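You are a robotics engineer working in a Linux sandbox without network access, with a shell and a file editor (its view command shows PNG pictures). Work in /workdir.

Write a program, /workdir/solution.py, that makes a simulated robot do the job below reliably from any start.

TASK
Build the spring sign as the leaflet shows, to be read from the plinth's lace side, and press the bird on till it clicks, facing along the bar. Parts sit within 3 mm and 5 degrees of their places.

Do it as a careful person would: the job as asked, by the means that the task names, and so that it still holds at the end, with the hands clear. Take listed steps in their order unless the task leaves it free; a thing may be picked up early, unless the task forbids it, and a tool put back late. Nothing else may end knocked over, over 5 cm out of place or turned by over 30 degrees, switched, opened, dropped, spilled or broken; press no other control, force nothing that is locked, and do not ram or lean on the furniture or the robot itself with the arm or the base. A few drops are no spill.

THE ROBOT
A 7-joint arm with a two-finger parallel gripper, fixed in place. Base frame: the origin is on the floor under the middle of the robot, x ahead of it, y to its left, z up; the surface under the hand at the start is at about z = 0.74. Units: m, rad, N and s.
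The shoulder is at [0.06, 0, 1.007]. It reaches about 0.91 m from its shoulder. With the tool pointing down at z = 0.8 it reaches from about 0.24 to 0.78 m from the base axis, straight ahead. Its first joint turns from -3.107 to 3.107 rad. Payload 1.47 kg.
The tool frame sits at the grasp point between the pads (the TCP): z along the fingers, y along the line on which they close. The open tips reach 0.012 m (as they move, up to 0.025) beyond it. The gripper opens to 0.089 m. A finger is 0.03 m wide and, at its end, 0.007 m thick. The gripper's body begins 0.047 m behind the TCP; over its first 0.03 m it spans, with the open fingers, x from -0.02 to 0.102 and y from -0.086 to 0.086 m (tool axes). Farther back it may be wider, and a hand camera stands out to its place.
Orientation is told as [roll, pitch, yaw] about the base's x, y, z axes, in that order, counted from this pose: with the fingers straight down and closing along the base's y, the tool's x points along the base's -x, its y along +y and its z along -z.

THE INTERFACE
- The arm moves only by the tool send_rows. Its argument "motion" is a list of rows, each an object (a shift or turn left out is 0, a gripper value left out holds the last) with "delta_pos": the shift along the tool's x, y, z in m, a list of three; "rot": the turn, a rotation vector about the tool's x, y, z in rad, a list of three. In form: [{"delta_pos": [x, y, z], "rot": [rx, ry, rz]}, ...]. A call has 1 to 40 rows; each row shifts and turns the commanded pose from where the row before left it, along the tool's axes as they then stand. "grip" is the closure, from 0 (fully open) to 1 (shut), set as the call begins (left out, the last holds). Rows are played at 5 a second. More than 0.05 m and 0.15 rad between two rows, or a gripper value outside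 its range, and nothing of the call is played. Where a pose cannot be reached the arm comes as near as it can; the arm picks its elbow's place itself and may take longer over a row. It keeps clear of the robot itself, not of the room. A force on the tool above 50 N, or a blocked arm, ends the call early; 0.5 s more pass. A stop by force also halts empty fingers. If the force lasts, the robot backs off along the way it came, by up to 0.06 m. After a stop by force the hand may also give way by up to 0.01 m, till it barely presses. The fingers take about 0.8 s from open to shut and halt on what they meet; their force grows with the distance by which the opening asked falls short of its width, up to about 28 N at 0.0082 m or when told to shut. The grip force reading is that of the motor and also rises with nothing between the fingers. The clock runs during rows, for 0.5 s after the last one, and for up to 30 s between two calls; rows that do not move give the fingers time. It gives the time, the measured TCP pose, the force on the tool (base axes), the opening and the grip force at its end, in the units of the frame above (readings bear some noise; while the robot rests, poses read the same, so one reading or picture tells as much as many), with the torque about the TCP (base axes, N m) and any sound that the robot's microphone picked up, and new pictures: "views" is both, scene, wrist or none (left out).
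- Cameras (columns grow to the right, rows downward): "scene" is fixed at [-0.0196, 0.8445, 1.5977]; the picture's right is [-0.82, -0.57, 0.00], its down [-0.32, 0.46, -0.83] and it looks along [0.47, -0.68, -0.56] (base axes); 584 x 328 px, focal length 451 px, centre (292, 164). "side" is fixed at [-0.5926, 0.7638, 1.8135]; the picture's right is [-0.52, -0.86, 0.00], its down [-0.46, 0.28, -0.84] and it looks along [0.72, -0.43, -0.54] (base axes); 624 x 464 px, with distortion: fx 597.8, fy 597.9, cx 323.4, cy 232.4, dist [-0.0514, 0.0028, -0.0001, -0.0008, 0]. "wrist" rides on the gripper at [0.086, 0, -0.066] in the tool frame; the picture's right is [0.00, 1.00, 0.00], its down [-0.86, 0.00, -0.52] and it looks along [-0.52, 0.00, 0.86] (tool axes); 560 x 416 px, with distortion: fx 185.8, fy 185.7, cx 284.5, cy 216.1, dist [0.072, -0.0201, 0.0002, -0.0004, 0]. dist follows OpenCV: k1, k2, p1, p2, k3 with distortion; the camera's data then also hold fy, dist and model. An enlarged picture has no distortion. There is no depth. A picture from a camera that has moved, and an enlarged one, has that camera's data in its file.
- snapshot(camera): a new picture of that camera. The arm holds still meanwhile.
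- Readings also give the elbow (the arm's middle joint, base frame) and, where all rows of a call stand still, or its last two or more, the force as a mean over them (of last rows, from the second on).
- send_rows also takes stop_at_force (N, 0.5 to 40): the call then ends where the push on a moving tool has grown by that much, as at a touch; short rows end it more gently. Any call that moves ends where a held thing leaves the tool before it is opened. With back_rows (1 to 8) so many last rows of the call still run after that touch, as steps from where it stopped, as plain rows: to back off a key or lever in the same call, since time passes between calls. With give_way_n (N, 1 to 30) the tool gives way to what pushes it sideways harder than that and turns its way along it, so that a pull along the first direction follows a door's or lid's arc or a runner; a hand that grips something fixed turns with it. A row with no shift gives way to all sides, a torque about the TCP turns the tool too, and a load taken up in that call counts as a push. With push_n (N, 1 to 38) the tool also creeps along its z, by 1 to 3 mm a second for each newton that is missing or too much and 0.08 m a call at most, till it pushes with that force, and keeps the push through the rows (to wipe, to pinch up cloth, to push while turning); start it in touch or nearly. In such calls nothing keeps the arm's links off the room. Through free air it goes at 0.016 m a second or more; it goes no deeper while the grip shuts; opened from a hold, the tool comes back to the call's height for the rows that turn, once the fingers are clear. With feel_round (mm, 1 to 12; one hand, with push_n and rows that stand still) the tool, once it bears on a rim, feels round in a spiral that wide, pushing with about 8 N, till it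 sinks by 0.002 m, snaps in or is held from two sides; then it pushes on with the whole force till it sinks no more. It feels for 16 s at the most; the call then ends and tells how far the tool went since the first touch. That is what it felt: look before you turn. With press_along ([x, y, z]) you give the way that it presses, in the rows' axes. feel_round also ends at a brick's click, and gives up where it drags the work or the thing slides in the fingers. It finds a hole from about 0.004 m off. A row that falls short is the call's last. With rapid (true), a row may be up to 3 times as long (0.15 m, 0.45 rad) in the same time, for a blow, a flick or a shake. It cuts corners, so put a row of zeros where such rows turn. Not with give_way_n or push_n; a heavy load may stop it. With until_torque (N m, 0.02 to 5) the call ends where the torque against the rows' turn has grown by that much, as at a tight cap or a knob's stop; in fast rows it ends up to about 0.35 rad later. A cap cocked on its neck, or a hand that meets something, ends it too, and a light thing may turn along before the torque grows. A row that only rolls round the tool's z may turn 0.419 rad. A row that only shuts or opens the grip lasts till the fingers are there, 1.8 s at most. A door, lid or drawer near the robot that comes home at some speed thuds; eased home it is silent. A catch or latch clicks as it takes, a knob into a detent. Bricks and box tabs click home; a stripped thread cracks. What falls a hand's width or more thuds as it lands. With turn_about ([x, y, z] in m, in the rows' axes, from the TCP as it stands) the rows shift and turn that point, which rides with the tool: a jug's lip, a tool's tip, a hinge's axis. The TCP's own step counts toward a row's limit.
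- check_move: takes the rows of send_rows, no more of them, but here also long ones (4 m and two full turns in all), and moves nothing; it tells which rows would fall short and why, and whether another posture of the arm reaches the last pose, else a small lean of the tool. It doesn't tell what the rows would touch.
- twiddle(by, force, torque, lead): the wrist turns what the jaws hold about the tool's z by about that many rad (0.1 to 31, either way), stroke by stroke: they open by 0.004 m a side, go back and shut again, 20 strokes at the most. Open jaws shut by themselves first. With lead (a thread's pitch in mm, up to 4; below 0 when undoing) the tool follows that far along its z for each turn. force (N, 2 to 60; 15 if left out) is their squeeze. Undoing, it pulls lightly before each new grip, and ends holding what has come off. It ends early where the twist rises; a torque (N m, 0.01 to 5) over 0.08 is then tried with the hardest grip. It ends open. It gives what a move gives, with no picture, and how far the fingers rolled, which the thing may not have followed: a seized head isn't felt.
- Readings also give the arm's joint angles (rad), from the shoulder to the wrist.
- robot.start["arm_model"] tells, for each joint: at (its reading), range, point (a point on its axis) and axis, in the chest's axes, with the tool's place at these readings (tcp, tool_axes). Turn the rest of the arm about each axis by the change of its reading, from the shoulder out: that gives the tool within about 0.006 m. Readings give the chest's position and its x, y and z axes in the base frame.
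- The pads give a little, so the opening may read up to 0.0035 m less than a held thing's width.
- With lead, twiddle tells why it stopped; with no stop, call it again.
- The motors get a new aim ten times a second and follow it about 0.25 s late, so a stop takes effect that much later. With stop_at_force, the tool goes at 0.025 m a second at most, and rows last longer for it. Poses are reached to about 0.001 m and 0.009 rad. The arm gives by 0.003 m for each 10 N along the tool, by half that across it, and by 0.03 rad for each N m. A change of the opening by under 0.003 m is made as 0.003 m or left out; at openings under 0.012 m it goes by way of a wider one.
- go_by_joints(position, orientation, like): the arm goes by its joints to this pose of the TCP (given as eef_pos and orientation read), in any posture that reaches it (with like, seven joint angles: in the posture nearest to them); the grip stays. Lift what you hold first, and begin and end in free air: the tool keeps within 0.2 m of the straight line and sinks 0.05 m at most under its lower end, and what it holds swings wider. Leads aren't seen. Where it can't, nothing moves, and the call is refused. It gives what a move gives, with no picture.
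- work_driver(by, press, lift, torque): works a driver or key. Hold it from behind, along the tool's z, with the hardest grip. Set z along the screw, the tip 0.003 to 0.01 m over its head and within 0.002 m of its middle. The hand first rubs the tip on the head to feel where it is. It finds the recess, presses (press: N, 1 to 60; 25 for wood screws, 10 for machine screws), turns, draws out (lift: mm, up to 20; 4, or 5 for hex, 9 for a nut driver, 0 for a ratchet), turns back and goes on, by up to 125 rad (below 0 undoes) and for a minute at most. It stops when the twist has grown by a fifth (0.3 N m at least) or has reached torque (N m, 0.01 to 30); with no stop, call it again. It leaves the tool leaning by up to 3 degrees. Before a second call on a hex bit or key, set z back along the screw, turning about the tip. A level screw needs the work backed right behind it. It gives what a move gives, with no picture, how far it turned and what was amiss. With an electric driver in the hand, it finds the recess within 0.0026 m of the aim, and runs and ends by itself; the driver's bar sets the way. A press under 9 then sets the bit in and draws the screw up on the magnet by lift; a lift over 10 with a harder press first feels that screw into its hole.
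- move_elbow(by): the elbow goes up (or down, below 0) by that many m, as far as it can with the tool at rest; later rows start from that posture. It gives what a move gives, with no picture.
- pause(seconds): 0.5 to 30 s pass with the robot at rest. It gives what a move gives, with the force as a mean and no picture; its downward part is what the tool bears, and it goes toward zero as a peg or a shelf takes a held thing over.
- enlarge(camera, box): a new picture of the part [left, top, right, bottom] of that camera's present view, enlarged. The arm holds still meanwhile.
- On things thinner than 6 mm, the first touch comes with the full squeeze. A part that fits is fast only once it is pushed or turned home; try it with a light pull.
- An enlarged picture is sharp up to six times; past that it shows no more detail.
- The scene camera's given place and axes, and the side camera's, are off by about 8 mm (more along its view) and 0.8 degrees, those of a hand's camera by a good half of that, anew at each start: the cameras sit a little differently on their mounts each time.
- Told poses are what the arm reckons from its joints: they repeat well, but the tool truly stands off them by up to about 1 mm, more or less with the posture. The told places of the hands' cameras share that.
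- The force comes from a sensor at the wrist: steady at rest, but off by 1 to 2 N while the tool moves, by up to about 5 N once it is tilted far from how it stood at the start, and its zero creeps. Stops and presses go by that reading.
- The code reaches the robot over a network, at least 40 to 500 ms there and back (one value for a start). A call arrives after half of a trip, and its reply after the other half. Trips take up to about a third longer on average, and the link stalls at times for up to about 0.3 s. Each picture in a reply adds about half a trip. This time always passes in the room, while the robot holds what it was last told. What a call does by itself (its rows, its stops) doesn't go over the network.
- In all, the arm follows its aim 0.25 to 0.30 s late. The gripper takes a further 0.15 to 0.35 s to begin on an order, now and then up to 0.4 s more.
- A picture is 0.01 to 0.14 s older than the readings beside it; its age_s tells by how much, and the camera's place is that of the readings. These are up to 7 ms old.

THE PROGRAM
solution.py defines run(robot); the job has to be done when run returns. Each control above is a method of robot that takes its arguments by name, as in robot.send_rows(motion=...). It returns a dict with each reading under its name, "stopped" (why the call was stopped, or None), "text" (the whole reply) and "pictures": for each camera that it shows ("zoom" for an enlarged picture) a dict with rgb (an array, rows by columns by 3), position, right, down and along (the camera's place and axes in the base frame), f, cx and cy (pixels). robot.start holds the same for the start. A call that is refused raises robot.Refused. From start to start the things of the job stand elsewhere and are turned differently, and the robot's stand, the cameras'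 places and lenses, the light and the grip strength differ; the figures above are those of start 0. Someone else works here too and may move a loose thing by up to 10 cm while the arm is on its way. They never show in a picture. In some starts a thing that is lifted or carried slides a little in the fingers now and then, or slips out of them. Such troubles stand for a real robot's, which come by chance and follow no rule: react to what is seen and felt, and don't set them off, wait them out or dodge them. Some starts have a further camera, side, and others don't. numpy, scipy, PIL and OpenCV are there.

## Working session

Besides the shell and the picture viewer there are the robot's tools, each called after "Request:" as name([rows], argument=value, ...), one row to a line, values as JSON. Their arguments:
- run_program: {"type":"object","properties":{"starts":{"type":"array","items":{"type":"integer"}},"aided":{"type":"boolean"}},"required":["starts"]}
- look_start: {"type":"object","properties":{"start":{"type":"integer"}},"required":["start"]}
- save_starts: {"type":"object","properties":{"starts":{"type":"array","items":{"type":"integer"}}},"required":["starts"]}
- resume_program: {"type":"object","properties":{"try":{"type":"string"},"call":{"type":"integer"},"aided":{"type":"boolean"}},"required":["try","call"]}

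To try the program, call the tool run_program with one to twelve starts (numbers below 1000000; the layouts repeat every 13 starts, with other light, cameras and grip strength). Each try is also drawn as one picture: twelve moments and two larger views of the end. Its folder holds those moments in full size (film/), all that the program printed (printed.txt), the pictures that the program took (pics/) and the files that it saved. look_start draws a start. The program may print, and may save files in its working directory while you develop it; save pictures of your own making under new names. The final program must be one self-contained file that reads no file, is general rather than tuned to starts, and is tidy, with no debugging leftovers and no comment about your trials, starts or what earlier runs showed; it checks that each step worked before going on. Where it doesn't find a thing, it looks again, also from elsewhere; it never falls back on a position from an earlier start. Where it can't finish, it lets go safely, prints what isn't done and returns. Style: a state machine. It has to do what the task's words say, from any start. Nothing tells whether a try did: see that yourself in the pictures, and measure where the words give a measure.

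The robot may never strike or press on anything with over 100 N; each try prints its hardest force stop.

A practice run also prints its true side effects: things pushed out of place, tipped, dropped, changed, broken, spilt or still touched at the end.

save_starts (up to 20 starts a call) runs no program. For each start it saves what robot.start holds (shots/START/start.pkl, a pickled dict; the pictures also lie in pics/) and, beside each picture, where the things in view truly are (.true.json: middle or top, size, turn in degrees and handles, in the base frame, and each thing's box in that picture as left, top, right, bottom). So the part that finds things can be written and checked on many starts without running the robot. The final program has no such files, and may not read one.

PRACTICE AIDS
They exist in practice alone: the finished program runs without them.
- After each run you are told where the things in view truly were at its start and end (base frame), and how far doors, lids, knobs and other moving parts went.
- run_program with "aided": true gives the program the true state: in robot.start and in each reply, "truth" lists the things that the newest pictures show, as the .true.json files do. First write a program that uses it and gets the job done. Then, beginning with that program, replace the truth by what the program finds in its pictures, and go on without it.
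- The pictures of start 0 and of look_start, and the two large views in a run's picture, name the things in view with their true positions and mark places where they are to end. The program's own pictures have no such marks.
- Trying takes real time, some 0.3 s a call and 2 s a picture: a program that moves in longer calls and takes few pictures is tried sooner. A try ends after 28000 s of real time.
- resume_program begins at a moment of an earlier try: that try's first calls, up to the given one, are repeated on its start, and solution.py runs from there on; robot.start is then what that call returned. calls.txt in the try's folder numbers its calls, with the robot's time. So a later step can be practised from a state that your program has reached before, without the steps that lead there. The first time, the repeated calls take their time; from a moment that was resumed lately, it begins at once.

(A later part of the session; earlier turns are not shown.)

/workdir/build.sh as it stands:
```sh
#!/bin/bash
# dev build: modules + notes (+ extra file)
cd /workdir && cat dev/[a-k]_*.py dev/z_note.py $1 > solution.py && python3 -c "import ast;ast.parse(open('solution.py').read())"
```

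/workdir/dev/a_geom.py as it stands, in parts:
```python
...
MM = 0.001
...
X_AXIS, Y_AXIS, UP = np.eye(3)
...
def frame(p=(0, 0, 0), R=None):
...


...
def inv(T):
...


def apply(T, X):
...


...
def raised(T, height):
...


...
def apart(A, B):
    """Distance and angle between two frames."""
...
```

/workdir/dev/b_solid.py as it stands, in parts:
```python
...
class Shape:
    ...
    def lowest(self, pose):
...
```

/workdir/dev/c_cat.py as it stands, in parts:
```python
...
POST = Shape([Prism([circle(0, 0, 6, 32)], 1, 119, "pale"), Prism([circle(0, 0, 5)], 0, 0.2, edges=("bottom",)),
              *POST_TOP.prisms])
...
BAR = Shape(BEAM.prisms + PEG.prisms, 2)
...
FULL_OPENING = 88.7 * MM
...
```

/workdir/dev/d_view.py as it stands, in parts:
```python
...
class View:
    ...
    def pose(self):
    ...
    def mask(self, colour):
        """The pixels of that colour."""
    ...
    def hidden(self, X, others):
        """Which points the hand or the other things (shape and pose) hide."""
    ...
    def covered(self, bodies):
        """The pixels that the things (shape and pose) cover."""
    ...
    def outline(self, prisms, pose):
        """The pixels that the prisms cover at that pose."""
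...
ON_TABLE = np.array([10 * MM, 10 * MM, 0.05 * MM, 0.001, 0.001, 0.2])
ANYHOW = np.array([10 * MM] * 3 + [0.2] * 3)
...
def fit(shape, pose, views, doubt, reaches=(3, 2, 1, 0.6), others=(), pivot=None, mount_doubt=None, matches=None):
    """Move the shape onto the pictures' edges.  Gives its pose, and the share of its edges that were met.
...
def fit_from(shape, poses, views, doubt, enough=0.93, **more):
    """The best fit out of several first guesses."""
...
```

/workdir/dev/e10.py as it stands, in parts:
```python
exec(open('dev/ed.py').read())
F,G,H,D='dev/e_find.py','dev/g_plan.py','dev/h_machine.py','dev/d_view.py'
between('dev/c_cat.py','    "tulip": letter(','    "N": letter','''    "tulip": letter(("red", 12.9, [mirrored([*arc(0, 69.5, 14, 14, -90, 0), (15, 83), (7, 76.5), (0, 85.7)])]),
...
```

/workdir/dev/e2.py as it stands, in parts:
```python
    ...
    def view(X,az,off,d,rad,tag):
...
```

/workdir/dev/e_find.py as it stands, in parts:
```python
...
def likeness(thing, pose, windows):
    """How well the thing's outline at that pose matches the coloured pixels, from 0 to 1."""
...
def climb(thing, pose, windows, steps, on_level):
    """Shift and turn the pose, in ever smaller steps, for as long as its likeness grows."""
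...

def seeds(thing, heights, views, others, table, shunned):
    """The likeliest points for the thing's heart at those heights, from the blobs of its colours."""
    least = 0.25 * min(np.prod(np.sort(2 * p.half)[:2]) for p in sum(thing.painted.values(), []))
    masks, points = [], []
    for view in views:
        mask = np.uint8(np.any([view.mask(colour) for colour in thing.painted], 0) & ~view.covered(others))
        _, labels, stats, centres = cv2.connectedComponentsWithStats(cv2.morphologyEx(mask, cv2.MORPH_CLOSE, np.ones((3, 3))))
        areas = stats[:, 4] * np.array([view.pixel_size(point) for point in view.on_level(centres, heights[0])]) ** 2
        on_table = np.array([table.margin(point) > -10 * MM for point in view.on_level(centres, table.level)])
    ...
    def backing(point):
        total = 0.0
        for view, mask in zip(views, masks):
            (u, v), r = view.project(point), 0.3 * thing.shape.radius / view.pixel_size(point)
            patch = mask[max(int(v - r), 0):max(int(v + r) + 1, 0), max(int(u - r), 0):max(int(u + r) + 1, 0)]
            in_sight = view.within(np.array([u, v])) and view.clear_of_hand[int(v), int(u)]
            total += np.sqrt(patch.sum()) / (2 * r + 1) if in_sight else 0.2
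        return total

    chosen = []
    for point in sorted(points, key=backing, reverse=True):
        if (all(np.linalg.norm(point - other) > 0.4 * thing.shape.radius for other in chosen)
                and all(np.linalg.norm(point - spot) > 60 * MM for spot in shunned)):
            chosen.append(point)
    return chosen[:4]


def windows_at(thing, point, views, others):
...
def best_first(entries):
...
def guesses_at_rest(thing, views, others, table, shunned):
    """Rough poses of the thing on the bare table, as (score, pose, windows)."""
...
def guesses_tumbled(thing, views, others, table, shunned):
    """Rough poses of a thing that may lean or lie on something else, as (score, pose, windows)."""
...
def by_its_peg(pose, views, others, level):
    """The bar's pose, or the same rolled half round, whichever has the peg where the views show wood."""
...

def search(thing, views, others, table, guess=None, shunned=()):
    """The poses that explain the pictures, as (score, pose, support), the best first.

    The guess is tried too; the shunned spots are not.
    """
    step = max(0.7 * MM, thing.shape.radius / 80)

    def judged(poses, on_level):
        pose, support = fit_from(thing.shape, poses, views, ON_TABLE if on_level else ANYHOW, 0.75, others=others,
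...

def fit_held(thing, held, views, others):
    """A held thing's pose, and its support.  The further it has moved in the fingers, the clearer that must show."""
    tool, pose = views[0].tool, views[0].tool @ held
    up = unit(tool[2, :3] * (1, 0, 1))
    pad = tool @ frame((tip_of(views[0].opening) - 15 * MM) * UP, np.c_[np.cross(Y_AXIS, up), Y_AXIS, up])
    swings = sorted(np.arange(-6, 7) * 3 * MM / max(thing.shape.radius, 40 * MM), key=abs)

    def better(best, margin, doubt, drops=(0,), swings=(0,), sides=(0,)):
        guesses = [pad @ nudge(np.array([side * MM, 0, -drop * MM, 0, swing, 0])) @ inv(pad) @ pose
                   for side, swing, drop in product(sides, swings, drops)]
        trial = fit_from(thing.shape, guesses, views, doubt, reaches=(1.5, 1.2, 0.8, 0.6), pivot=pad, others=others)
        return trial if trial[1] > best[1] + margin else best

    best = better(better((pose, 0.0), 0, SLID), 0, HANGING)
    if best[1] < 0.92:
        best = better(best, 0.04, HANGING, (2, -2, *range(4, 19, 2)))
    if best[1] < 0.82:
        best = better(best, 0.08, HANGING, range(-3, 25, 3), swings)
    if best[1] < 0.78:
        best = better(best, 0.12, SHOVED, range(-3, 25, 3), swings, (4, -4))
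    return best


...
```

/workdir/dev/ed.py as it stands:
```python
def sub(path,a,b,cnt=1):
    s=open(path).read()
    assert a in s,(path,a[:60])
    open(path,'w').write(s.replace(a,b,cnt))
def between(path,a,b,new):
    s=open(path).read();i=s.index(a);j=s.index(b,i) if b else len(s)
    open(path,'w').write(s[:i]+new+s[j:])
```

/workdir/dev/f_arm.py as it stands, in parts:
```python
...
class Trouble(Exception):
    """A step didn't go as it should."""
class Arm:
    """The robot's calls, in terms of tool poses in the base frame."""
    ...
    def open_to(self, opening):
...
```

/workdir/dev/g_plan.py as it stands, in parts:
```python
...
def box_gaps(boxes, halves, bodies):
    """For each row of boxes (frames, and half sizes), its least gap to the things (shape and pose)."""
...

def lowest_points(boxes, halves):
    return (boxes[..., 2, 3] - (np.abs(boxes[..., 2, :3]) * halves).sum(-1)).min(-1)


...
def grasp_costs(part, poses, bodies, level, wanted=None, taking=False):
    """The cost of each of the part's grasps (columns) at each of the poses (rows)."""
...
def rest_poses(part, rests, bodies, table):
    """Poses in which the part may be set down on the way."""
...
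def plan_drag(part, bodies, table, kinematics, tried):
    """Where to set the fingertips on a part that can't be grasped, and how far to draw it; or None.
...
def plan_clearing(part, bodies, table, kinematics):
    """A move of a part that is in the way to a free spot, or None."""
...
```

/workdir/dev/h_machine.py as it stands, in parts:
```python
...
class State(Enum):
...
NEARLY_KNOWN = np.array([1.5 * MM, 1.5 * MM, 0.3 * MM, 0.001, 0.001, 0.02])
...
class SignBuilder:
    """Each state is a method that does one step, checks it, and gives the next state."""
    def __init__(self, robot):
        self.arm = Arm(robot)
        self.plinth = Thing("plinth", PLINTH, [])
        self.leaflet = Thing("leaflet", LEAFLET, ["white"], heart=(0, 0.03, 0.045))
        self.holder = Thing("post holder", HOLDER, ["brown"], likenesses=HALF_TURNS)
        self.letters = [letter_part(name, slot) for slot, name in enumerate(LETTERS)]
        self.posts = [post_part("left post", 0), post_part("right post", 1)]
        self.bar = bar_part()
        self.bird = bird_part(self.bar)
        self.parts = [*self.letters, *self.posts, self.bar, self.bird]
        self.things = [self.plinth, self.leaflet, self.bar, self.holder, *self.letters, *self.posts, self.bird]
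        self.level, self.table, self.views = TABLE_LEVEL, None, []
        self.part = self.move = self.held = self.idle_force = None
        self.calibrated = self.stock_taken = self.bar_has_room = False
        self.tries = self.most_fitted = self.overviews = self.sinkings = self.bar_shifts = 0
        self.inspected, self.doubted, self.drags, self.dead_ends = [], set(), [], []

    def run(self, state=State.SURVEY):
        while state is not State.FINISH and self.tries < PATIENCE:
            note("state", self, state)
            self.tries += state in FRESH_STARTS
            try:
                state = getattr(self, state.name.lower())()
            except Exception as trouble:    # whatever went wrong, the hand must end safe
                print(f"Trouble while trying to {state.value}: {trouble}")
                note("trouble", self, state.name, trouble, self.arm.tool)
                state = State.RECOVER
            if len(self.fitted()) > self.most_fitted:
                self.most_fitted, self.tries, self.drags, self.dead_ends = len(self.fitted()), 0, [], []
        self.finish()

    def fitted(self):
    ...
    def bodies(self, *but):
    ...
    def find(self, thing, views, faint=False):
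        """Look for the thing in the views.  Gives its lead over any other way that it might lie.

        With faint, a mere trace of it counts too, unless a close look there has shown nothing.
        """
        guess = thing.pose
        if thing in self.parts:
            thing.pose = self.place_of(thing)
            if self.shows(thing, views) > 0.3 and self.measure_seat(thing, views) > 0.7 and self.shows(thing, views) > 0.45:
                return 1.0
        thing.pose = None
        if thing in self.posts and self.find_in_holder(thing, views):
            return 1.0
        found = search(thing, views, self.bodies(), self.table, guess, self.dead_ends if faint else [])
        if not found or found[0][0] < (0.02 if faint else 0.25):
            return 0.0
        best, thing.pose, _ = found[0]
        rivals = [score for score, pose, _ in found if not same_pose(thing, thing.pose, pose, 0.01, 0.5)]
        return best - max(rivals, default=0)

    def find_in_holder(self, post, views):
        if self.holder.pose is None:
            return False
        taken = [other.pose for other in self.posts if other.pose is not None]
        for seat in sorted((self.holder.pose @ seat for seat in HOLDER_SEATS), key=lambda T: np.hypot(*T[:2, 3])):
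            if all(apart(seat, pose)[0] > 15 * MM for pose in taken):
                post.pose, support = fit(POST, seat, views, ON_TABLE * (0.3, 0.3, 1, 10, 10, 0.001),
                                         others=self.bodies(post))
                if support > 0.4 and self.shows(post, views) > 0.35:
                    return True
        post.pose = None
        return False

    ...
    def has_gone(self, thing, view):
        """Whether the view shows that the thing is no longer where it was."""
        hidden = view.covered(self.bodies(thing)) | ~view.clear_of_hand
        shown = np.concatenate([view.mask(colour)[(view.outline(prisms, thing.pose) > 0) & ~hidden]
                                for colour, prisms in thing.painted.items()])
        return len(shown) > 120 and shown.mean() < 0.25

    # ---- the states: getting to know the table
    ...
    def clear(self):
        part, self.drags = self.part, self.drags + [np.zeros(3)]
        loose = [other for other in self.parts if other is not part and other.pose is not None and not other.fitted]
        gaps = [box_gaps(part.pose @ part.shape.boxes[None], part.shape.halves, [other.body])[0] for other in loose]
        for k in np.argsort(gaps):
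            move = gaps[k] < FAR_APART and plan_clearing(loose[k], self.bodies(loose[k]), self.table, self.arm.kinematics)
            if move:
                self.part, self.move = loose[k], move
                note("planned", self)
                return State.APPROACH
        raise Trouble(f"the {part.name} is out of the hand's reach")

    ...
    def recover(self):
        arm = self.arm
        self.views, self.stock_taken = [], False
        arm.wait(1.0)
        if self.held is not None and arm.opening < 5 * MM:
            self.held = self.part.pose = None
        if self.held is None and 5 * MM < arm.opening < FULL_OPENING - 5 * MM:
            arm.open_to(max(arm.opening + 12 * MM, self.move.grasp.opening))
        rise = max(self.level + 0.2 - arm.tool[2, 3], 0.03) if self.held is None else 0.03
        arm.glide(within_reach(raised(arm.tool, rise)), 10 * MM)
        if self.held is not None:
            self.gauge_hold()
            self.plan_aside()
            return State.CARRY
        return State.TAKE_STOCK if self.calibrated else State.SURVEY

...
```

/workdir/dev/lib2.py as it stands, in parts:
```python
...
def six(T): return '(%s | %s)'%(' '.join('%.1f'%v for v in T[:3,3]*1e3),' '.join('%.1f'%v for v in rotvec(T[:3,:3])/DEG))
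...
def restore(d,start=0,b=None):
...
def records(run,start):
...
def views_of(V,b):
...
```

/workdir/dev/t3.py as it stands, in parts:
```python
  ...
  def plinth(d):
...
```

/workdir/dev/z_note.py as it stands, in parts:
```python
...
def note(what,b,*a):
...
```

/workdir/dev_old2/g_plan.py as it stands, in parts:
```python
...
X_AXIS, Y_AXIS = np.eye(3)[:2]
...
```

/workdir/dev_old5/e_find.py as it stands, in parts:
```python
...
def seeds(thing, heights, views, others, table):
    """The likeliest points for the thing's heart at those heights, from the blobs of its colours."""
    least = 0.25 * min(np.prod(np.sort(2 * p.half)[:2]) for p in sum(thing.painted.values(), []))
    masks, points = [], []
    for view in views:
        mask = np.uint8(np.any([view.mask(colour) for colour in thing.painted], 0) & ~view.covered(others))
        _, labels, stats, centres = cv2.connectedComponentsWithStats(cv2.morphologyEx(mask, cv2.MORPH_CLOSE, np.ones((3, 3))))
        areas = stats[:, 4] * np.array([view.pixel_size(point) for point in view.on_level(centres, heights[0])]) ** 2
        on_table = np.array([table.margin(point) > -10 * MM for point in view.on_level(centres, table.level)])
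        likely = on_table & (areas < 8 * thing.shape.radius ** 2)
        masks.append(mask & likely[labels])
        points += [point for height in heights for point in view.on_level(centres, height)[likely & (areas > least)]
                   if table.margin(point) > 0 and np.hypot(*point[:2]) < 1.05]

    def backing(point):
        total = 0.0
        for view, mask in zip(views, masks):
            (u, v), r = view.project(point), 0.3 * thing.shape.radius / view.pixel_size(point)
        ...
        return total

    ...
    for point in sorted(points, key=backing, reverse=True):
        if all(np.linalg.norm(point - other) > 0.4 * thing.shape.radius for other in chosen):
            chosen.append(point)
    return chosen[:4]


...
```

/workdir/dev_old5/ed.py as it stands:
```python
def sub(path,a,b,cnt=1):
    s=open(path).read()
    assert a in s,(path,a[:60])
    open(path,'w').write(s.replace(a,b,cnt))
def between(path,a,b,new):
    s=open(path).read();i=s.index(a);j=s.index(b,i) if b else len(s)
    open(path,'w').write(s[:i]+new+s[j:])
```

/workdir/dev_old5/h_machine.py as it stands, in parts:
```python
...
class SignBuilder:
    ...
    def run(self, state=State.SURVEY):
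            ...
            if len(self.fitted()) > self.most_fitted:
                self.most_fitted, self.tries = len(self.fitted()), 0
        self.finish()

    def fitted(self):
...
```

View /workdir/runs/029_start49/film.png

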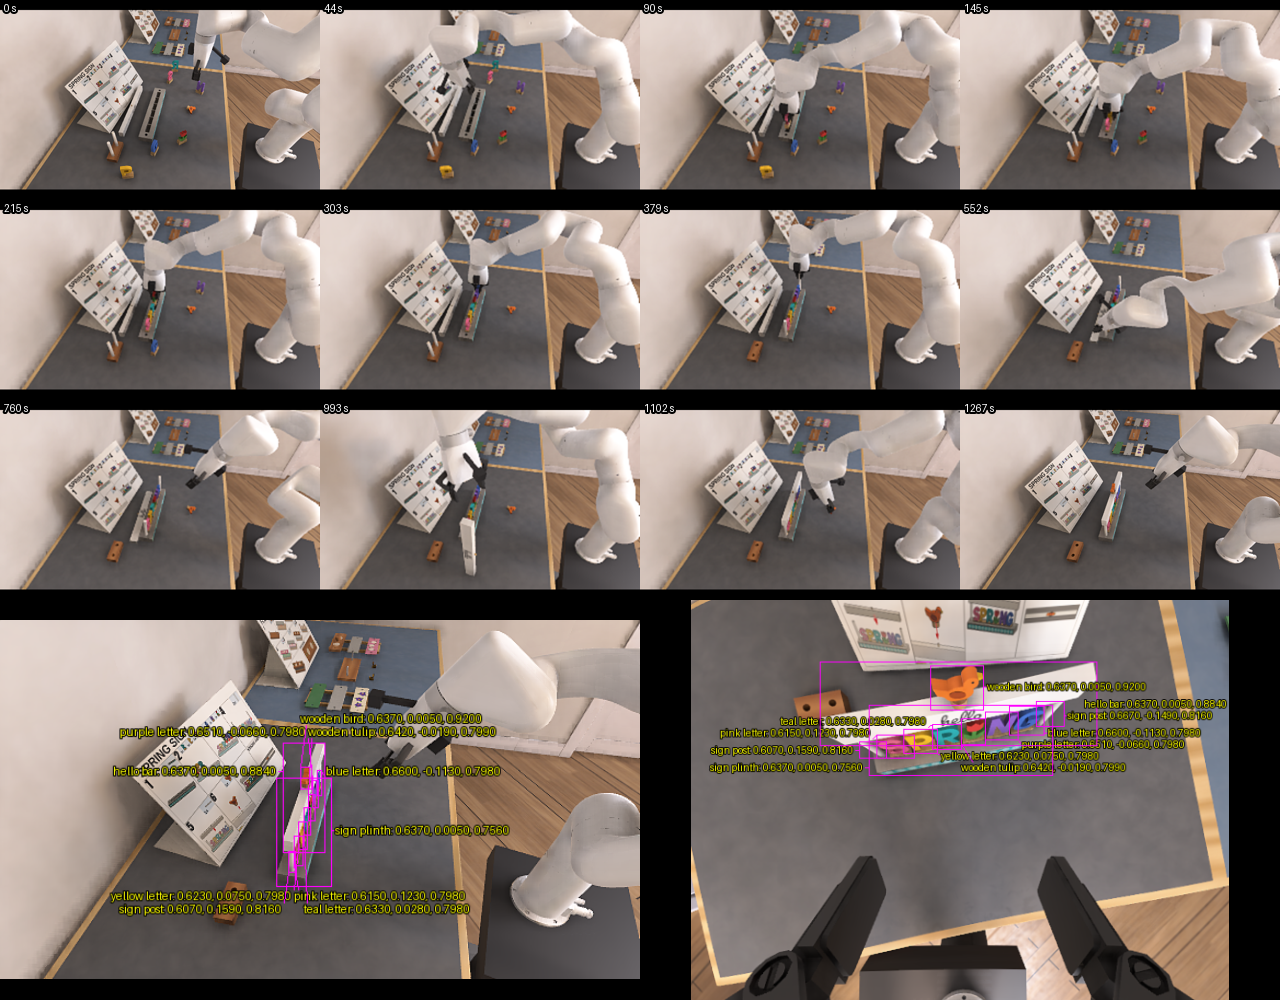

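```bash
cd /workdir && python3 mkresume.py 028 53 536 PLAN "b.stock_taken=True; b.tries=0; b.inspected=b.parts[:9]; globals()['PATIENCE']=8"
```

```text
PLAN
```

Request:
resume_program(try="028_start53", call=536)

```text
start 53: the program ran to its end; ended at 1121 s after 93 calls; force stops 0; side effects: none; picture: runs/030_start53/film.png
truly, at the start (base frame, m): pink letter middle [0.506, -0.209, 0.782], turned -110.0 degrees; yellow letter middle [0.424, 0.042, 0.782], turned -44.0 degrees; teal letter middle [0.608, -0.35, 0.782], turned 102.0 degrees; wooden tulip middle [0.568, 0.366, 0.783], turned 129.0 degrees; purple letter middle [0.72, -0.317, 0.782], turned -111.0 degrees; blue letter middle [0.552, 0.139, 0.782], turned 9.0 degrees; sign post middle [0.523, 0.265, 0.806], turned -96.0 degrees; sign post middle [0.518, 0.216, 0.806], turned -96.0 degrees; hello bar middle [0.747, -0.071, 0.762], turned -85.0 degrees; wooden bird middle [0.529, -0.417, 0.749], turned 50.0 degrees; sign plinth middle [0.637, -0.066, 0.756], turned -79.0 degrees
truly, at the end (base frame, m): pink letter middle [0.614, 0.051, 0.798], turned -80.0 degrees; yellow letter middle [0.623, 0.004, 0.798], turned -79.0 degrees; teal letter middle [0.632, -0.043, 0.798], turned -79.0 degrees; wooden tulip middle [0.64, -0.09, 0.799], turned 101.0 degrees; purple letter middle [0.649, -0.137, 0.798], turned -80.0 degrees; blue letter middle [0.658, -0.185, 0.798], turned -80.0 degrees; sign post middle [0.665, -0.221, 0.816], turned 21.0 degrees; sign post middle [0.607, 0.088, 0.816], turned -79.0 degrees; hello bar middle [0.636, -0.067, 0.884], turned -80.0 degrees; wooden bird middle [0.636, -0.066, 0.92], turned -80.0 degrees; sign plinth middle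 [0.636, -0.066, 0.756], turned -79.0 degrees; post holder middle [0.521, 0.24, 0.752], turned -96.0 degrees
The sign is built.
```

```bash
cd /workdir && ./nt 030 53 'planned|drag|located|trouble|sunk|aside|wiped' 170; python3 mkresume.py 028 52 309 RECOVER "b.tries=0; b.parts[:]=b.parts[:8]; b.inspected=b.parts[:8]; globals()['PATIENCE']=16"
```

```text
310 c537 planned bird: none
317 c537 drag bird: (545.6 -372.2 807.3 | 140.0 113.2 0) [ 6.5 24.1  0. ]
    wiped [ 548.7 -361.8  809.6] F [-3.5  0.3  6.9]
    wiped [ 551.9 -347.7  808.7] F [-1.6  1.7  4.7]
325 c544 dragged bird: (6.4 25.4 0.8 | 0 0 0) [-1.6  1.7  4.7] 
329 c550 located bird: lead 0.56 (559.6 -332.8 753.1 | -16.9 -128.9 110.0) #1 #2
331 c550 planned bird: w55 final False cost 5.1 tilt 34>65 end (560.0 -343.2 740.2 | 0 0 -90.0)
343 c566 sunk bird: off (0.5 0.1 -0.4 | 0 -0.1 0) F [0.  0.6 1.7] touch11 
352 c578 located bird: lead 0.67 (560.2 -343.4 740.2 | 0 0 -90.0) #6 #7
352 c578 planned bird: w12 final True cost 0 tilt 0>0 end (635.5 -66.2 898.0 | 0 -0.1 -79.4)
366 c597 sunk bird: off (0.4 0.6 8.5 | 0.1 -0.2 0) F [-0.1  0.8  1. ] touch5  
373 c605 sunk bird: off (-0.1 1.3 0.1 | 0.2 0 0) F [0.3 0.4 1.3] touch7  
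RECOVER
```

Request:
resume_program(try="028_start52", call=309)

```text
start 52: the program ran to its end; ended at 1308 s after 206 calls; force stops 0; side effects: none; picture: runs/031_start52/film.png
truly, at the start (base frame, m): pink letter middle [0.819, -0.216, 0.782], turned 98.0 degrees; yellow letter middle [0.482, 0.239, 0.782], turned 58.0 degrees; teal letter middle [0.64, -0.251, 0.782], turned -117.0 degrees; wooden tulip middle [0.376, 0.057, 0.783], turned -104.0 degrees; purple letter middle [0.603, -0.372, 0.782], turned -102.0 degrees; blue letter middle [0.553, 0.27, 0.782], turned 149.0 degrees; sign post middle [0.647, 0.361, 0.806], turned -83.0 degrees; sign post middle [0.653, 0.312, 0.806], turned -83.0 degrees; hello bar middle [0.707, 0.036, 0.762], turned -83.0 degrees; wooden bird middle [0.748, -0.291, 0.749], turned -129.0 degrees; sign plinth middle [0.637, 0.005, 0.756], turned -79.0 degrees
truly, at the end (base frame, m): pink letter middle [0.614, 0.122, 0.798], turned -79.0 degrees; yellow letter middle [0.624, 0.075, 0.798], turned -80.0 degrees; teal letter middle [0.633, 0.028, 0.798], turned -79.0 degrees; wooden tulip middle [0.642, -0.019, 0.799], turned 101.0 degrees; purple letter middle [0.651, -0.066, 0.798], turned -79.0 degrees; blue letter middle [0.66, -0.113, 0.798], turned -79.0 degrees; sign post middle [0.676, 0.132, 0.746], turned 8.0 degrees; sign post middle [0.608, 0.159, 0.816], turned -86.0 degrees; hello bar middle [0.707, 0.036, 0.762], turned -83.0 degrees; wooden bird middle [0.748, -0.291, 0.749], turned -129.0 degrees; sign plinth middle [0.637, 0.005, 0.756], turned -79.0 degrees
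Trouble while trying to choose a neighbour to take out of the way: the right post is out of the hand's reach
Not done: right post.
```

```bash
cd /workdir && ./nt 031 52 'planned|drag|located|trouble|sunk|aside|faint' 170
```

```text
224 c324 faint right post: (228.2 524.6 745.8 | 63.9 72.6 -63.8)
232 c328 located right post: lead 0.00 None #1 #2
252 c338 faint right post: (330.3 463.7 783.8 | 42.3 -104.3 -54.5)
262 c347 located right post: lead 0.00 None #3 #4
280 c359 faint right post: (316.6 126.0 807.6 | -1.6 -2.9 -39.1)
289 c366 located right post: lead 0.00 None #5 #6
308 c376 faint right post: (695.3 -57.9 833.0 | 127.5 29.7 -16.5)
315 c381 located right post: lead 0.00 None #7 #8
336 c396 faint right post: (288.4 407.4 745.8 | -60.1 74.7 60.1)
343 c400 located right post: lead 0.00 None #9 #10
362 c411 faint right post: (313.6 394.4 745.8 | -115.7 21.7 115.6)
370 c415 located right post: lead 0.00 None #11 #12
391 c425 faint right post: (345.2 432.1 763.9 | -34.6 -94.4 -41.7)
396 c429 located right post: lead 0.00 None #13 #14
417 c440 faint right post: (758.5 -107.3 741.3 | 67.7 -31.3 -61.3)
423 c444 located right post: lead 0.00 None #15 #16
443 c455 faint right post: (270.5 405.1 756.8 | 34.7 20.9 65.2)
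452 c460 located right post: lead 0.00 None #17 #18
473 c470 faint right post: (292.0 222.8 792.5 | -66.6 -5.4 85.6)
483 c477 located right post: lead 0.00 None #19 #20
507 c492 faint right post: (629.1 106.7 759.5 | -71.9 43.2 -3.9)
515 c496 located right post: lead 0.07 (685.9 63.3 745.8 | -75.3 65.2 75.3) #21 #22
529 c496 planned right post: none
529 c496 trouble right post: CLEAR the right post is out of the hand's reach at (524.3 130.6 880.3 | 158.5 -66.1 24.2) from (509.9 210.2 880.8 | -174.4 -22.3 -26.4) w 88.
552 c509 faint right post: (255.2 464.6 740.2 | 24.7 63.6 -12.1)
559 c513 located right post: lead 0.09 (208.1 455.3 849.4 | 22.7 47.3 2.2) #23 #24
584 c513 planned right post: w12 final True cost 0.5 tilt 48>4 end (667.5 -148.0 755.5 | 0.4 -0.1 -78.9)
```

```bash
cd /workdir && python3 mont.py v/a.jpg 4 400 runs/031_start52/d0{07,08,15,16,21,22,23,24}_*.jpg
```

```text
(no output)
```

View /workdir/v/a.jpg

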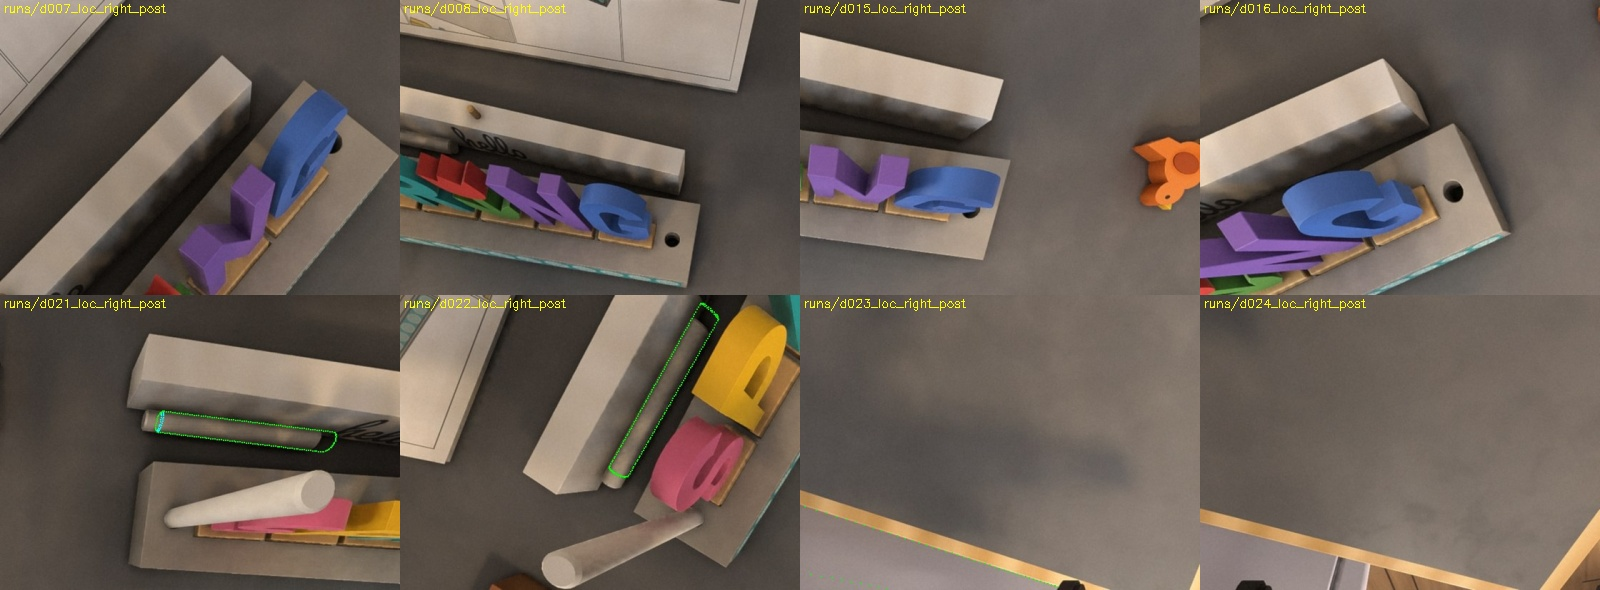

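```bash
cd /workdir && cat > dev/t39.py <<'E'
exec(open('dev/lib2.py').read())
S=pickle.load(open(f'runs/031_start52/states.pkl','rb'));b=restore(S[496][1],52);p=b.bar
print(six(inv(b.plinth.pose)@p.pose),six(inv(b.plinth.pose)@b.part.pose))
tk=grasp_costs(p,[p.pose],b.bodies(p),b.level,taking=True)[0];print('taking',np.isfinite(tk).sum(),tk.min())
tk2=grasp_costs(p,[p.pose],b.bodies(p,b.part),b.level,taking=True)[0];print('taking w/o post',np.isfinite(tk2).sum(),tk2.min())
st=rest_poses(p,p.rests,b.bodies(),b.table);print(len(st),len([s for s in st if s[2,:3]@p.pose[2,:3]>.9]))
print(plan_clearing(p,b.bodies(p),b.table,b.arm.kinematics))
print(plan_drag(p,b.bodies(p),b.table,b.arm.kinematics,[]))
E
python3 dev/t39.py; ./nt 028 52 'bar' 150 | head -5; grep 'found bar' runs/031_start52/notes.txt | cut -c1-100 | tail -4
```

```text
(-16.7 74.2 -1.0 | -0.4 -0.1 -3.7) (-47.7 59.2 4.9 | -126.2 3.3 125.9)
taking 86 0.910251928776606
taking w/o post 86 0.910251928776606
64 14
<__main__.Move object at 0x7f0f988e16a0>
(array([[-0.79,  0.61,  0.  ,  0.71],
       [ 0.61,  0.79,  0.  ,  0.04],
       [ 0.  ,  0.  , -1.  ,  0.81],
       [ 0.  ,  0.  ,  0.  ,  1.  ]]), array([ 0.04, -0.04,  0.  ]))
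433 c455 found bar: lead 0.00 (706.4 36.5 740.3 | 0.2 0.0 97.3)
463 c470 found bar: lead 0.00 (706.2 36.6 739.9 | 0.0 0.2 -82.7)
496 c492 found bar: lead 0.00 (706.6 35.7 739.9 | -0.0 0.1 -82.7)
542 c509 found bar: lead 0.00 (706.4 36.8 740.0 | -0.0 0.3 -82.7)
```

```bash
cd /workdir && cat > /tmp/e.py <<'E'
exec(open('dev/ed.py').read())
G='dev/g_plan.py';H='dev/h_machine.py';A='dev/f_arm.py';F='dev/e_find.py'
s=open(F).read().replace(', shunned)',', hope)');open(F,'w').write(s)
sub(F,'''        if (all(np.linalg.norm(point - other) > 0.4 * thing.shape.radius for other in chosen)
                and all(np.linalg.norm(point - spot) > 60 * MM for spot in shunned)):
''','''        if all(np.linalg.norm(point - other) > 0.4 * thing.shape.radius for other in chosen):
''')
sub(F,'''if in_sight else 0.2
        return total
''','''if in_sight else 0.2
        return total * hope(point)
''')
between(F,'def search(','def fit_held','''def search(thing, views, others, table, guess=None, hope=lambda point: 1.0):
    """The poses that explain the pictures, as (score, pose, support), the best first.

    The guess is tried too.  hope tells how likely the thing is at a point, from 0 to 1.
    """
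    step = max(0.7 * MM, thing.shape.radius / 80)

    def judged(poses, on_level):
        pose, support = fit_from(thing.shape, poses, views, ON_TABLE if on_level else ANYHOW, 0.75, others=others,
                                 reaches=step / MM * np.array([4, 3, 2, 1.2]))
        if thing.shape is BAR:
            pose = by_its_peg(pose, views, others, table.level)
        heart, height = apply(pose, thing.heart), thing.shape.lowest(pose) - table.level
        afloat = height > 10 * MM and gap_to(thing.shape, pose, others) > 10 * MM
        if afloat or height < -5 * MM or all(view.hidden(heart[None], others)[0] for view in views):
            return 0.0, pose, 0.0
        score = support * likeness(thing, pose, windows_at(thing, heart, views, others)) * hope(heart)
        return score * (1 if on_level else 0.88), pose, support

    def ranked(rough, on_level):
        rough = [(score * hope(apply(pose, thing.heart)), pose, windows) for score, pose, windows in rough]
        starts = [climb(thing, pose, windows, step * np.array([4, 2, 1] if on_level else [8, 4, 2, 1]), on_level)
                  for _, pose, windows in best_first(rough)[:6 if on_level else 12]]
        found = best_first(judged([pose], on_level) for pose in starts + [guess] * (guess is not None))
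        if found and thing.shape in (BAR, POST):
            stride = 8 * MM * X_AXIS if thing.shape is BAR else 4 * MM * UP
            found.append(judged([found[0][1] @ frame(k * stride) for k in sorted(range(-12, 13), key=abs)], on_level))
            del found[0]
        return best_first(found)

    found = ranked(guesses_at_rest(thing, views, others, table, hope), True)
    if len(thing.rests) > 1 and (not found or found[0][2] < 0.8):
        found += ranked(guesses_tumbled(thing, views, others, table, hope), False)
    return best_first(found)


''')
sub(G,'''def lowest_points''','''def gap_to(shape, pose, bodies):
    return box_gaps(pose @ shape.boxes[None], shape.halves, bodies)[0]


def lowest_points''')
sub(H,'''[box_gaps(part.pose @ part.shape.boxes[None], part.shape.halves, [other.body])[0] for other in loose]''','''[gap_to(*part.body, [other.body]) for other in loose]''')
sub(H,'''        With faint, a mere trace of it counts too, unless a close look there has shown nothing.
''','''        With faint, a mere trace of it counts too.
''')
sub(H,'''search(thing, views, self.bodies(), self.table, guess, self.dead_ends if faint else [])
        if not found or found[0][0] < (0.02 if faint else 0.25):''','''search(thing, views, self.bodies(), self.table, guess, self.hope if faint else lambda point: 1.0)
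        if not found or found[0][0] < (0.002 if faint else 0.25):''')
sub(H,'''    def find_in_holder''','''    def hope(self, point):
        """How likely a lost part is at the point: most so near the last trouble, not where a close look showed nothing."""
        if any(np.linalg.norm(point - spot) < 50 * MM for spot in self.dead_ends):
            return 0.0
        return 1.0 if self.lost_at is None else 1 / (1 + (np.linalg.norm((point - self.lost_at)[:2]) / 0.12) ** 2)

    def find_in_holder''')
sub(H,'self.part = self.move = self.held = self.idle_force = None','self.part = self.move = self.held = self.idle_force = self.lost_at = None')
sub(H,'''            self.held = self.part.pose = None
''','''            self.held, self.part.pose, self.lost_at = None, None, arm.tool[:3, 3]
''')
sub(H,'most so near the last trouble','most so where it fell')
sub(H,'''                self.most_fitted, self.tries, self.drags, self.dead_ends = len(self.fitted()), 0, [], []
''','''                self.most_fitted, self.tries = len(self.fitted()), 0
                self.drags, self.dead_ends, self.lost_at = [], [], None
''')
E
python3 /tmp/e.py; python3 mkresume.py 028 52 309 RECOVER "b.tries=0; globals()['PATIENCE']=16"
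```

```text
RECOVER
```

Request:
resume_program(try="028_start52", call=309)

```text
start 52: the program ran to its end; ended at 1238 s after 266 calls; force stops 0; side effects: none; picture: runs/032_start52/film.png
truly, at the start (base frame, m): pink letter middle [0.819, -0.216, 0.782], turned 98.0 degrees; yellow letter middle [0.482, 0.239, 0.782], turned 58.0 degrees; teal letter middle [0.64, -0.251, 0.782], turned -117.0 degrees; wooden tulip middle [0.376, 0.057, 0.783], turned -104.0 degrees; purple letter middle [0.603, -0.372, 0.782], turned -102.0 degrees; blue letter middle [0.553, 0.27, 0.782], turned 149.0 degrees; sign post middle [0.647, 0.361, 0.806], turned -83.0 degrees; sign post middle [0.653, 0.312, 0.806], turned -83.0 degrees; hello bar middle [0.707, 0.036, 0.762], turned -83.0 degrees; wooden bird middle [0.748, -0.291, 0.749], turned -129.0 degrees; sign plinth middle [0.637, 0.005, 0.756], turned -79.0 degrees
truly, at the end (base frame, m): pink letter middle [0.614, 0.122, 0.798], turned -79.0 degrees; yellow letter middle [0.624, 0.075, 0.798], turned -80.0 degrees; teal letter middle [0.633, 0.028, 0.798], turned -79.0 degrees; wooden tulip middle [0.642, -0.019, 0.799], turned 101.0 degrees; purple letter middle [0.651, -0.066, 0.798], turned -79.0 degrees; blue letter middle [0.66, -0.113, 0.798], turned -79.0 degrees; sign post middle [0.667, -0.15, 0.816], turned -25.0 degrees; sign post middle [0.607, 0.159, 0.816], turned -87.0 degrees; hello bar middle [0.637, 0.004, 0.884], turned -79.0 degrees; wooden bird middle [0.637, 0.005, 0.92], turned -79.0 degrees; sign plinth middle [0.637, 0.005, 0.756], turned -79.0 degrees
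Trouble while trying to go over the part and see that it is still there: the bar isn't where it was
The sign is built.
```

```bash
cd /workdir && ./nt 032 52 'planned|drag|located|trouble|sunk|aside|faint' 150
```

```text
 32 c324 faint right post: (587.7 166.5 745.8 | -12.0 89.4 12.0)
 40 c328 located right post: lead 0.50 (667.6 191.9 745.9 | 63.2 73.0 -63.2) #1 #2
 53 c328 planned right post: none
 55 c328 planned bar: w22 final False cost 1.3 tilt 0>0 end (480.0 0 739.8 | 0 0 90.0)
 70 c345 sunk bar: off (0.7 -0.1 -0.2 | -0.2 0.1 0) F [-0.2  0.4  1.2] touch11 
 75 c352 located right post: lead 0.36 (665.8 192.5 745.9 | 63.2 73.0 -63.2) #6 #7
 76 c352 planned right post: w12 final False cost 8.0 tilt 0>0 end (552.0 270.0 745.8 | -110.4 29.6 110.4)
 79 c356 trouble right post: APPROACH the bar isn't where it was at (667.9 183.8 828.3 | 135.8 -117.9 0) from (614.5 145.6 883.3 | -106.0 145.1 0.4) w
111 c372 located right post: lead 0.73 (683.1 73.3 745.8 | -75.4 65.2 75.4) #9 #10
113 c372 planned right post: w12 final False cost 8.2 tilt 0>0 end (552.0 270.0 745.8 | -110.4 29.6 110.4)
125 c390 sunk right post: off (0.1 0.5 0 | -0.2 0.1 0.1) F [0.4 0.  1. ] touch11 
130 c397 located right post: lead 0.83 (448.7 331.2 745.9 | 23.3 87.8 -23.3) #14 #15
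131 c397 planned right post: w12 final True cost 2.3 tilt 59>30 end (666.7 -148.6 755.4 | 0 -0.2 70.9)
144 c416 sunk right post: off (1.7 0.2 -0.1 | 0.1 -0.1 0.2) F [ 1.3  0.2 -0.5] touch9  
160 c432 located bar: lead 0.64 (480.0 0.4 739.9 | -0.1 0 -90.0) #21 #22
160 c432 planned bar: w22 final True cost 0 tilt 0>0 end (637.1 5.2 861.8 | 0.2 0 -79.1)
176 c464 sunk bar: off (-0.3 0.7 0.4 | 0.3 -0.1 0.1) F [0.1 0.3 1.2] touch5  
187 c476 located bird: lead 0.75 (764.6 -304.1 752.7 | 50.4 -105.4 -90.0) #28 #29
190 c476 planned bird: w55 final False cost 8.7 tilt 14>14 end (631.1 -325.8 752.7 | 32.1 -119.7 -102.2)
201 c495 sunk bird: off (-0.1 -0.9 0.2 | 0.1 0 0) F [-0.6  0.   0.9] touch11 
206 c502 located bird: lead 0.62 (631.4 -326.4 752.7 | 32.3 -119.5 -102.1) #33 #34
208 c502 planned bird: w55 final False cost 4.6 tilt 59>40 end (618.4 -297.2 739.8 | 0 0 120.0)
220 c520 sunk bird: off (-0.5 -0.3 0.1 | 0.4 0.2 -0.2) F [-1.6 -0.1  1.3] touch11 
228 c531 located bird: lead 0.70 (618.0 -297.8 739.8 | 0 -0.1 120.2) #38 #39
228 c531 planned bird: w12 final True cost 0 tilt 0>0 end (638.3 5.1 897.9 | 0.1 -0.1 -79.1)
245 c549 sunk bird: off (-0.7 0.8 0.5 | -0.1 -0.3 0.1) F [0.  0.  1.2] touch7  
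```

```bash
cd /workdir && cat > dev/t40.py <<'E'
exec(open('dev/lib2.py').read())
import os
R=[]
for dname in sorted(glob.glob('/workdir/runs/0[123]*_start*')):
    run,start=os.path.basename(dname).split('_start')
    if int(run)<19 or not os.path.exists(dname+'/data.pkl'): continue
    for kind,call,V,x,d in records(run,int(start)):
        if kind!='wide': continue
        b=restore(d);v=views_of(V,b)[0];p=b.part
        for t in (b.bar,b.holder,b.bird,*b.letters):
            if t.pose is None or t.fitted or apart(t.pose,p.pose)[0]>=.15+t.shape.radius: continue
            hidden=v.covered(b.bodies(t))|~v.clear_of_hand
            sh=np.concatenate([v.mask(c)[(v.outline(pr,t.pose)>0)&~hidden] for c,pr in t.painted.items()])
            if len(sh)>120 and sh.mean()<.35:
                sup=fit(*t.body,[v],NEARLY_KNOWN,others=b.bodies(t))[1]
                print(run,start,call,p.name,t.name,len(sh),'share %.2f sup %.2f dist %.0f'%(sh.mean(),sup,gap_to(*p.body,[t.body])/MM), 'heart dist %.0f'%(np.linalg.norm((apply(t.pose,t.heart)-v.tool[:3,3])[:2])/MM))
E
python3 dev/t40.py
```

```text
019 28 115 R bar 1191 share 0.00 sup 0.95 dist 40 heart dist 269
019 28 141 R bar 1088 share 0.00 sup 0.92 dist 40 heart dist 271
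019 29 168 G bar 422 share 0.02 sup 0.70 dist 40 heart dist 309
019 29 189 G bar 400 share 0.08 sup 0.75 dist 40 heart dist 309
019 33 185 R bar 2443 share 0.07 sup 1.00 dist 40 heart dist 238
019 33 205 R bar 2595 share 0.08 sup 1.00 dist 40 heart dist 237
019 34 293 N bar 5609 share 0.32 sup 0.97 dist 40 heart dist 275
019 34 321 N bar 4963 share 0.31 sup 0.98 dist 40 heart dist 275
021 41 150 R bar 2135 share 0.33 sup 0.97 dist 40 heart dist 268
021 42 173 G bar 336 share 0.04 sup 0.77 dist 40 heart dist 310
021 42 193 G bar 324 share 0.04 sup 0.69 dist 40 heart dist 309
021 46 110 R bar 3576 share 0.14 sup 1.00 dist 40 heart dist 236
021 46 130 R bar 2505 share 0.09 sup 1.00 dist 40 heart dist 237
026 40 378 right post post holder 6977 share 0.32 sup 0.96 dist 13 heart dist 77
028 51 91 S bar 852 share 0.07 sup 0.88 dist 40 heart dist 196
028 51 110 S bar 713 share 0.10 sup 0.85 dist 40 heart dist 197
028 51 211 tulip bar 1652 share 0.20 sup 0.85 dist 40 heart dist 287
028 51 236 tulip bar 1629 share 0.17 sup 0.86 dist 40 heart dist 285
028 53 218 G bar 131 share 0.02 sup 0.00 dist 40 heart dist 287
028 53 243 G bar 180 share 0.00 sup 0.00 dist 40 heart dist 287
028 54 437 R bar 1233 share 0.00 sup 0.86 dist 40 heart dist 269
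028 54 464 R bar 973 share 0.00 sup 0.91 dist 40 heart dist 270
028 55 175 G bar 214 share 0.03 sup 0.66 dist 40 heart dist 308
028 55 195 G bar 215 share 0.03 sup 0.68 dist 40 heart dist 309
032 52 356 right post bar 4572 share 0.24 sup 0.97 dist 40 heart dist 263
032 52 376 right post bar 4477 share 0.28 sup 0.75 dist 40 heart dist 263
```

```bash
cd /workdir && cat > /tmp/e.py <<'E'
exec(open('dev/ed.py').read())
H='dev/h_machine.py'
sub(H,'''        return len(shown) > 120 and shown.mean() < 0.25
''','''        return (len(shown) > 200 and shown.mean() < 0.25
                and fit(*thing.body, [view], NEARLY_KNOWN, others=self.bodies(thing))[1] < 0.5)
''')
E
python3 /tmp/e.py; cat > dev/x4.py <<'E'


import random as _r
_r.seed()
_grip=SignBuilder.grip;_follow=Arm.follow;_done=set();_armed=[None]
CH={'bar':.4,'bird':.2,'left post':.45,'right post':.45}
def _drop(self,b,rows):
    note('inject',b,self.tool)
    _follow(self,rows,grip=float(np.clip(1-(self.opening+.006)/FULL_OPENING,0,1)))
    self.open_to(0)
    raise Trouble('injected')
def grip(self):
    state=_grip(self);n=self.part.name
    if state is State.CARRY and n not in _done and _r.random()<CH.get(n,.2):
        _done.add(n)
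        if _r.random()<.4: _drop(self.arm,self,[raised(self.arm.tool,.005)]*2)
        _armed[0]=(self,_r.randint(1,10))
    return state
def follow(self,poses,**o):
    if _armed[0] is None: return _follow(self,poses,**o)
    (b,k),_armed[0]=_armed[0],None
    k=min(k,len(poses)//2)
    if k: _follow(self,poses[:k])
    _drop(self,b,poses[k:k+1]*2)
SignBuilder.grip=grip;Arm.follow=follow
E
./build.sh dev/x4.py
```

```text
(no output)
```

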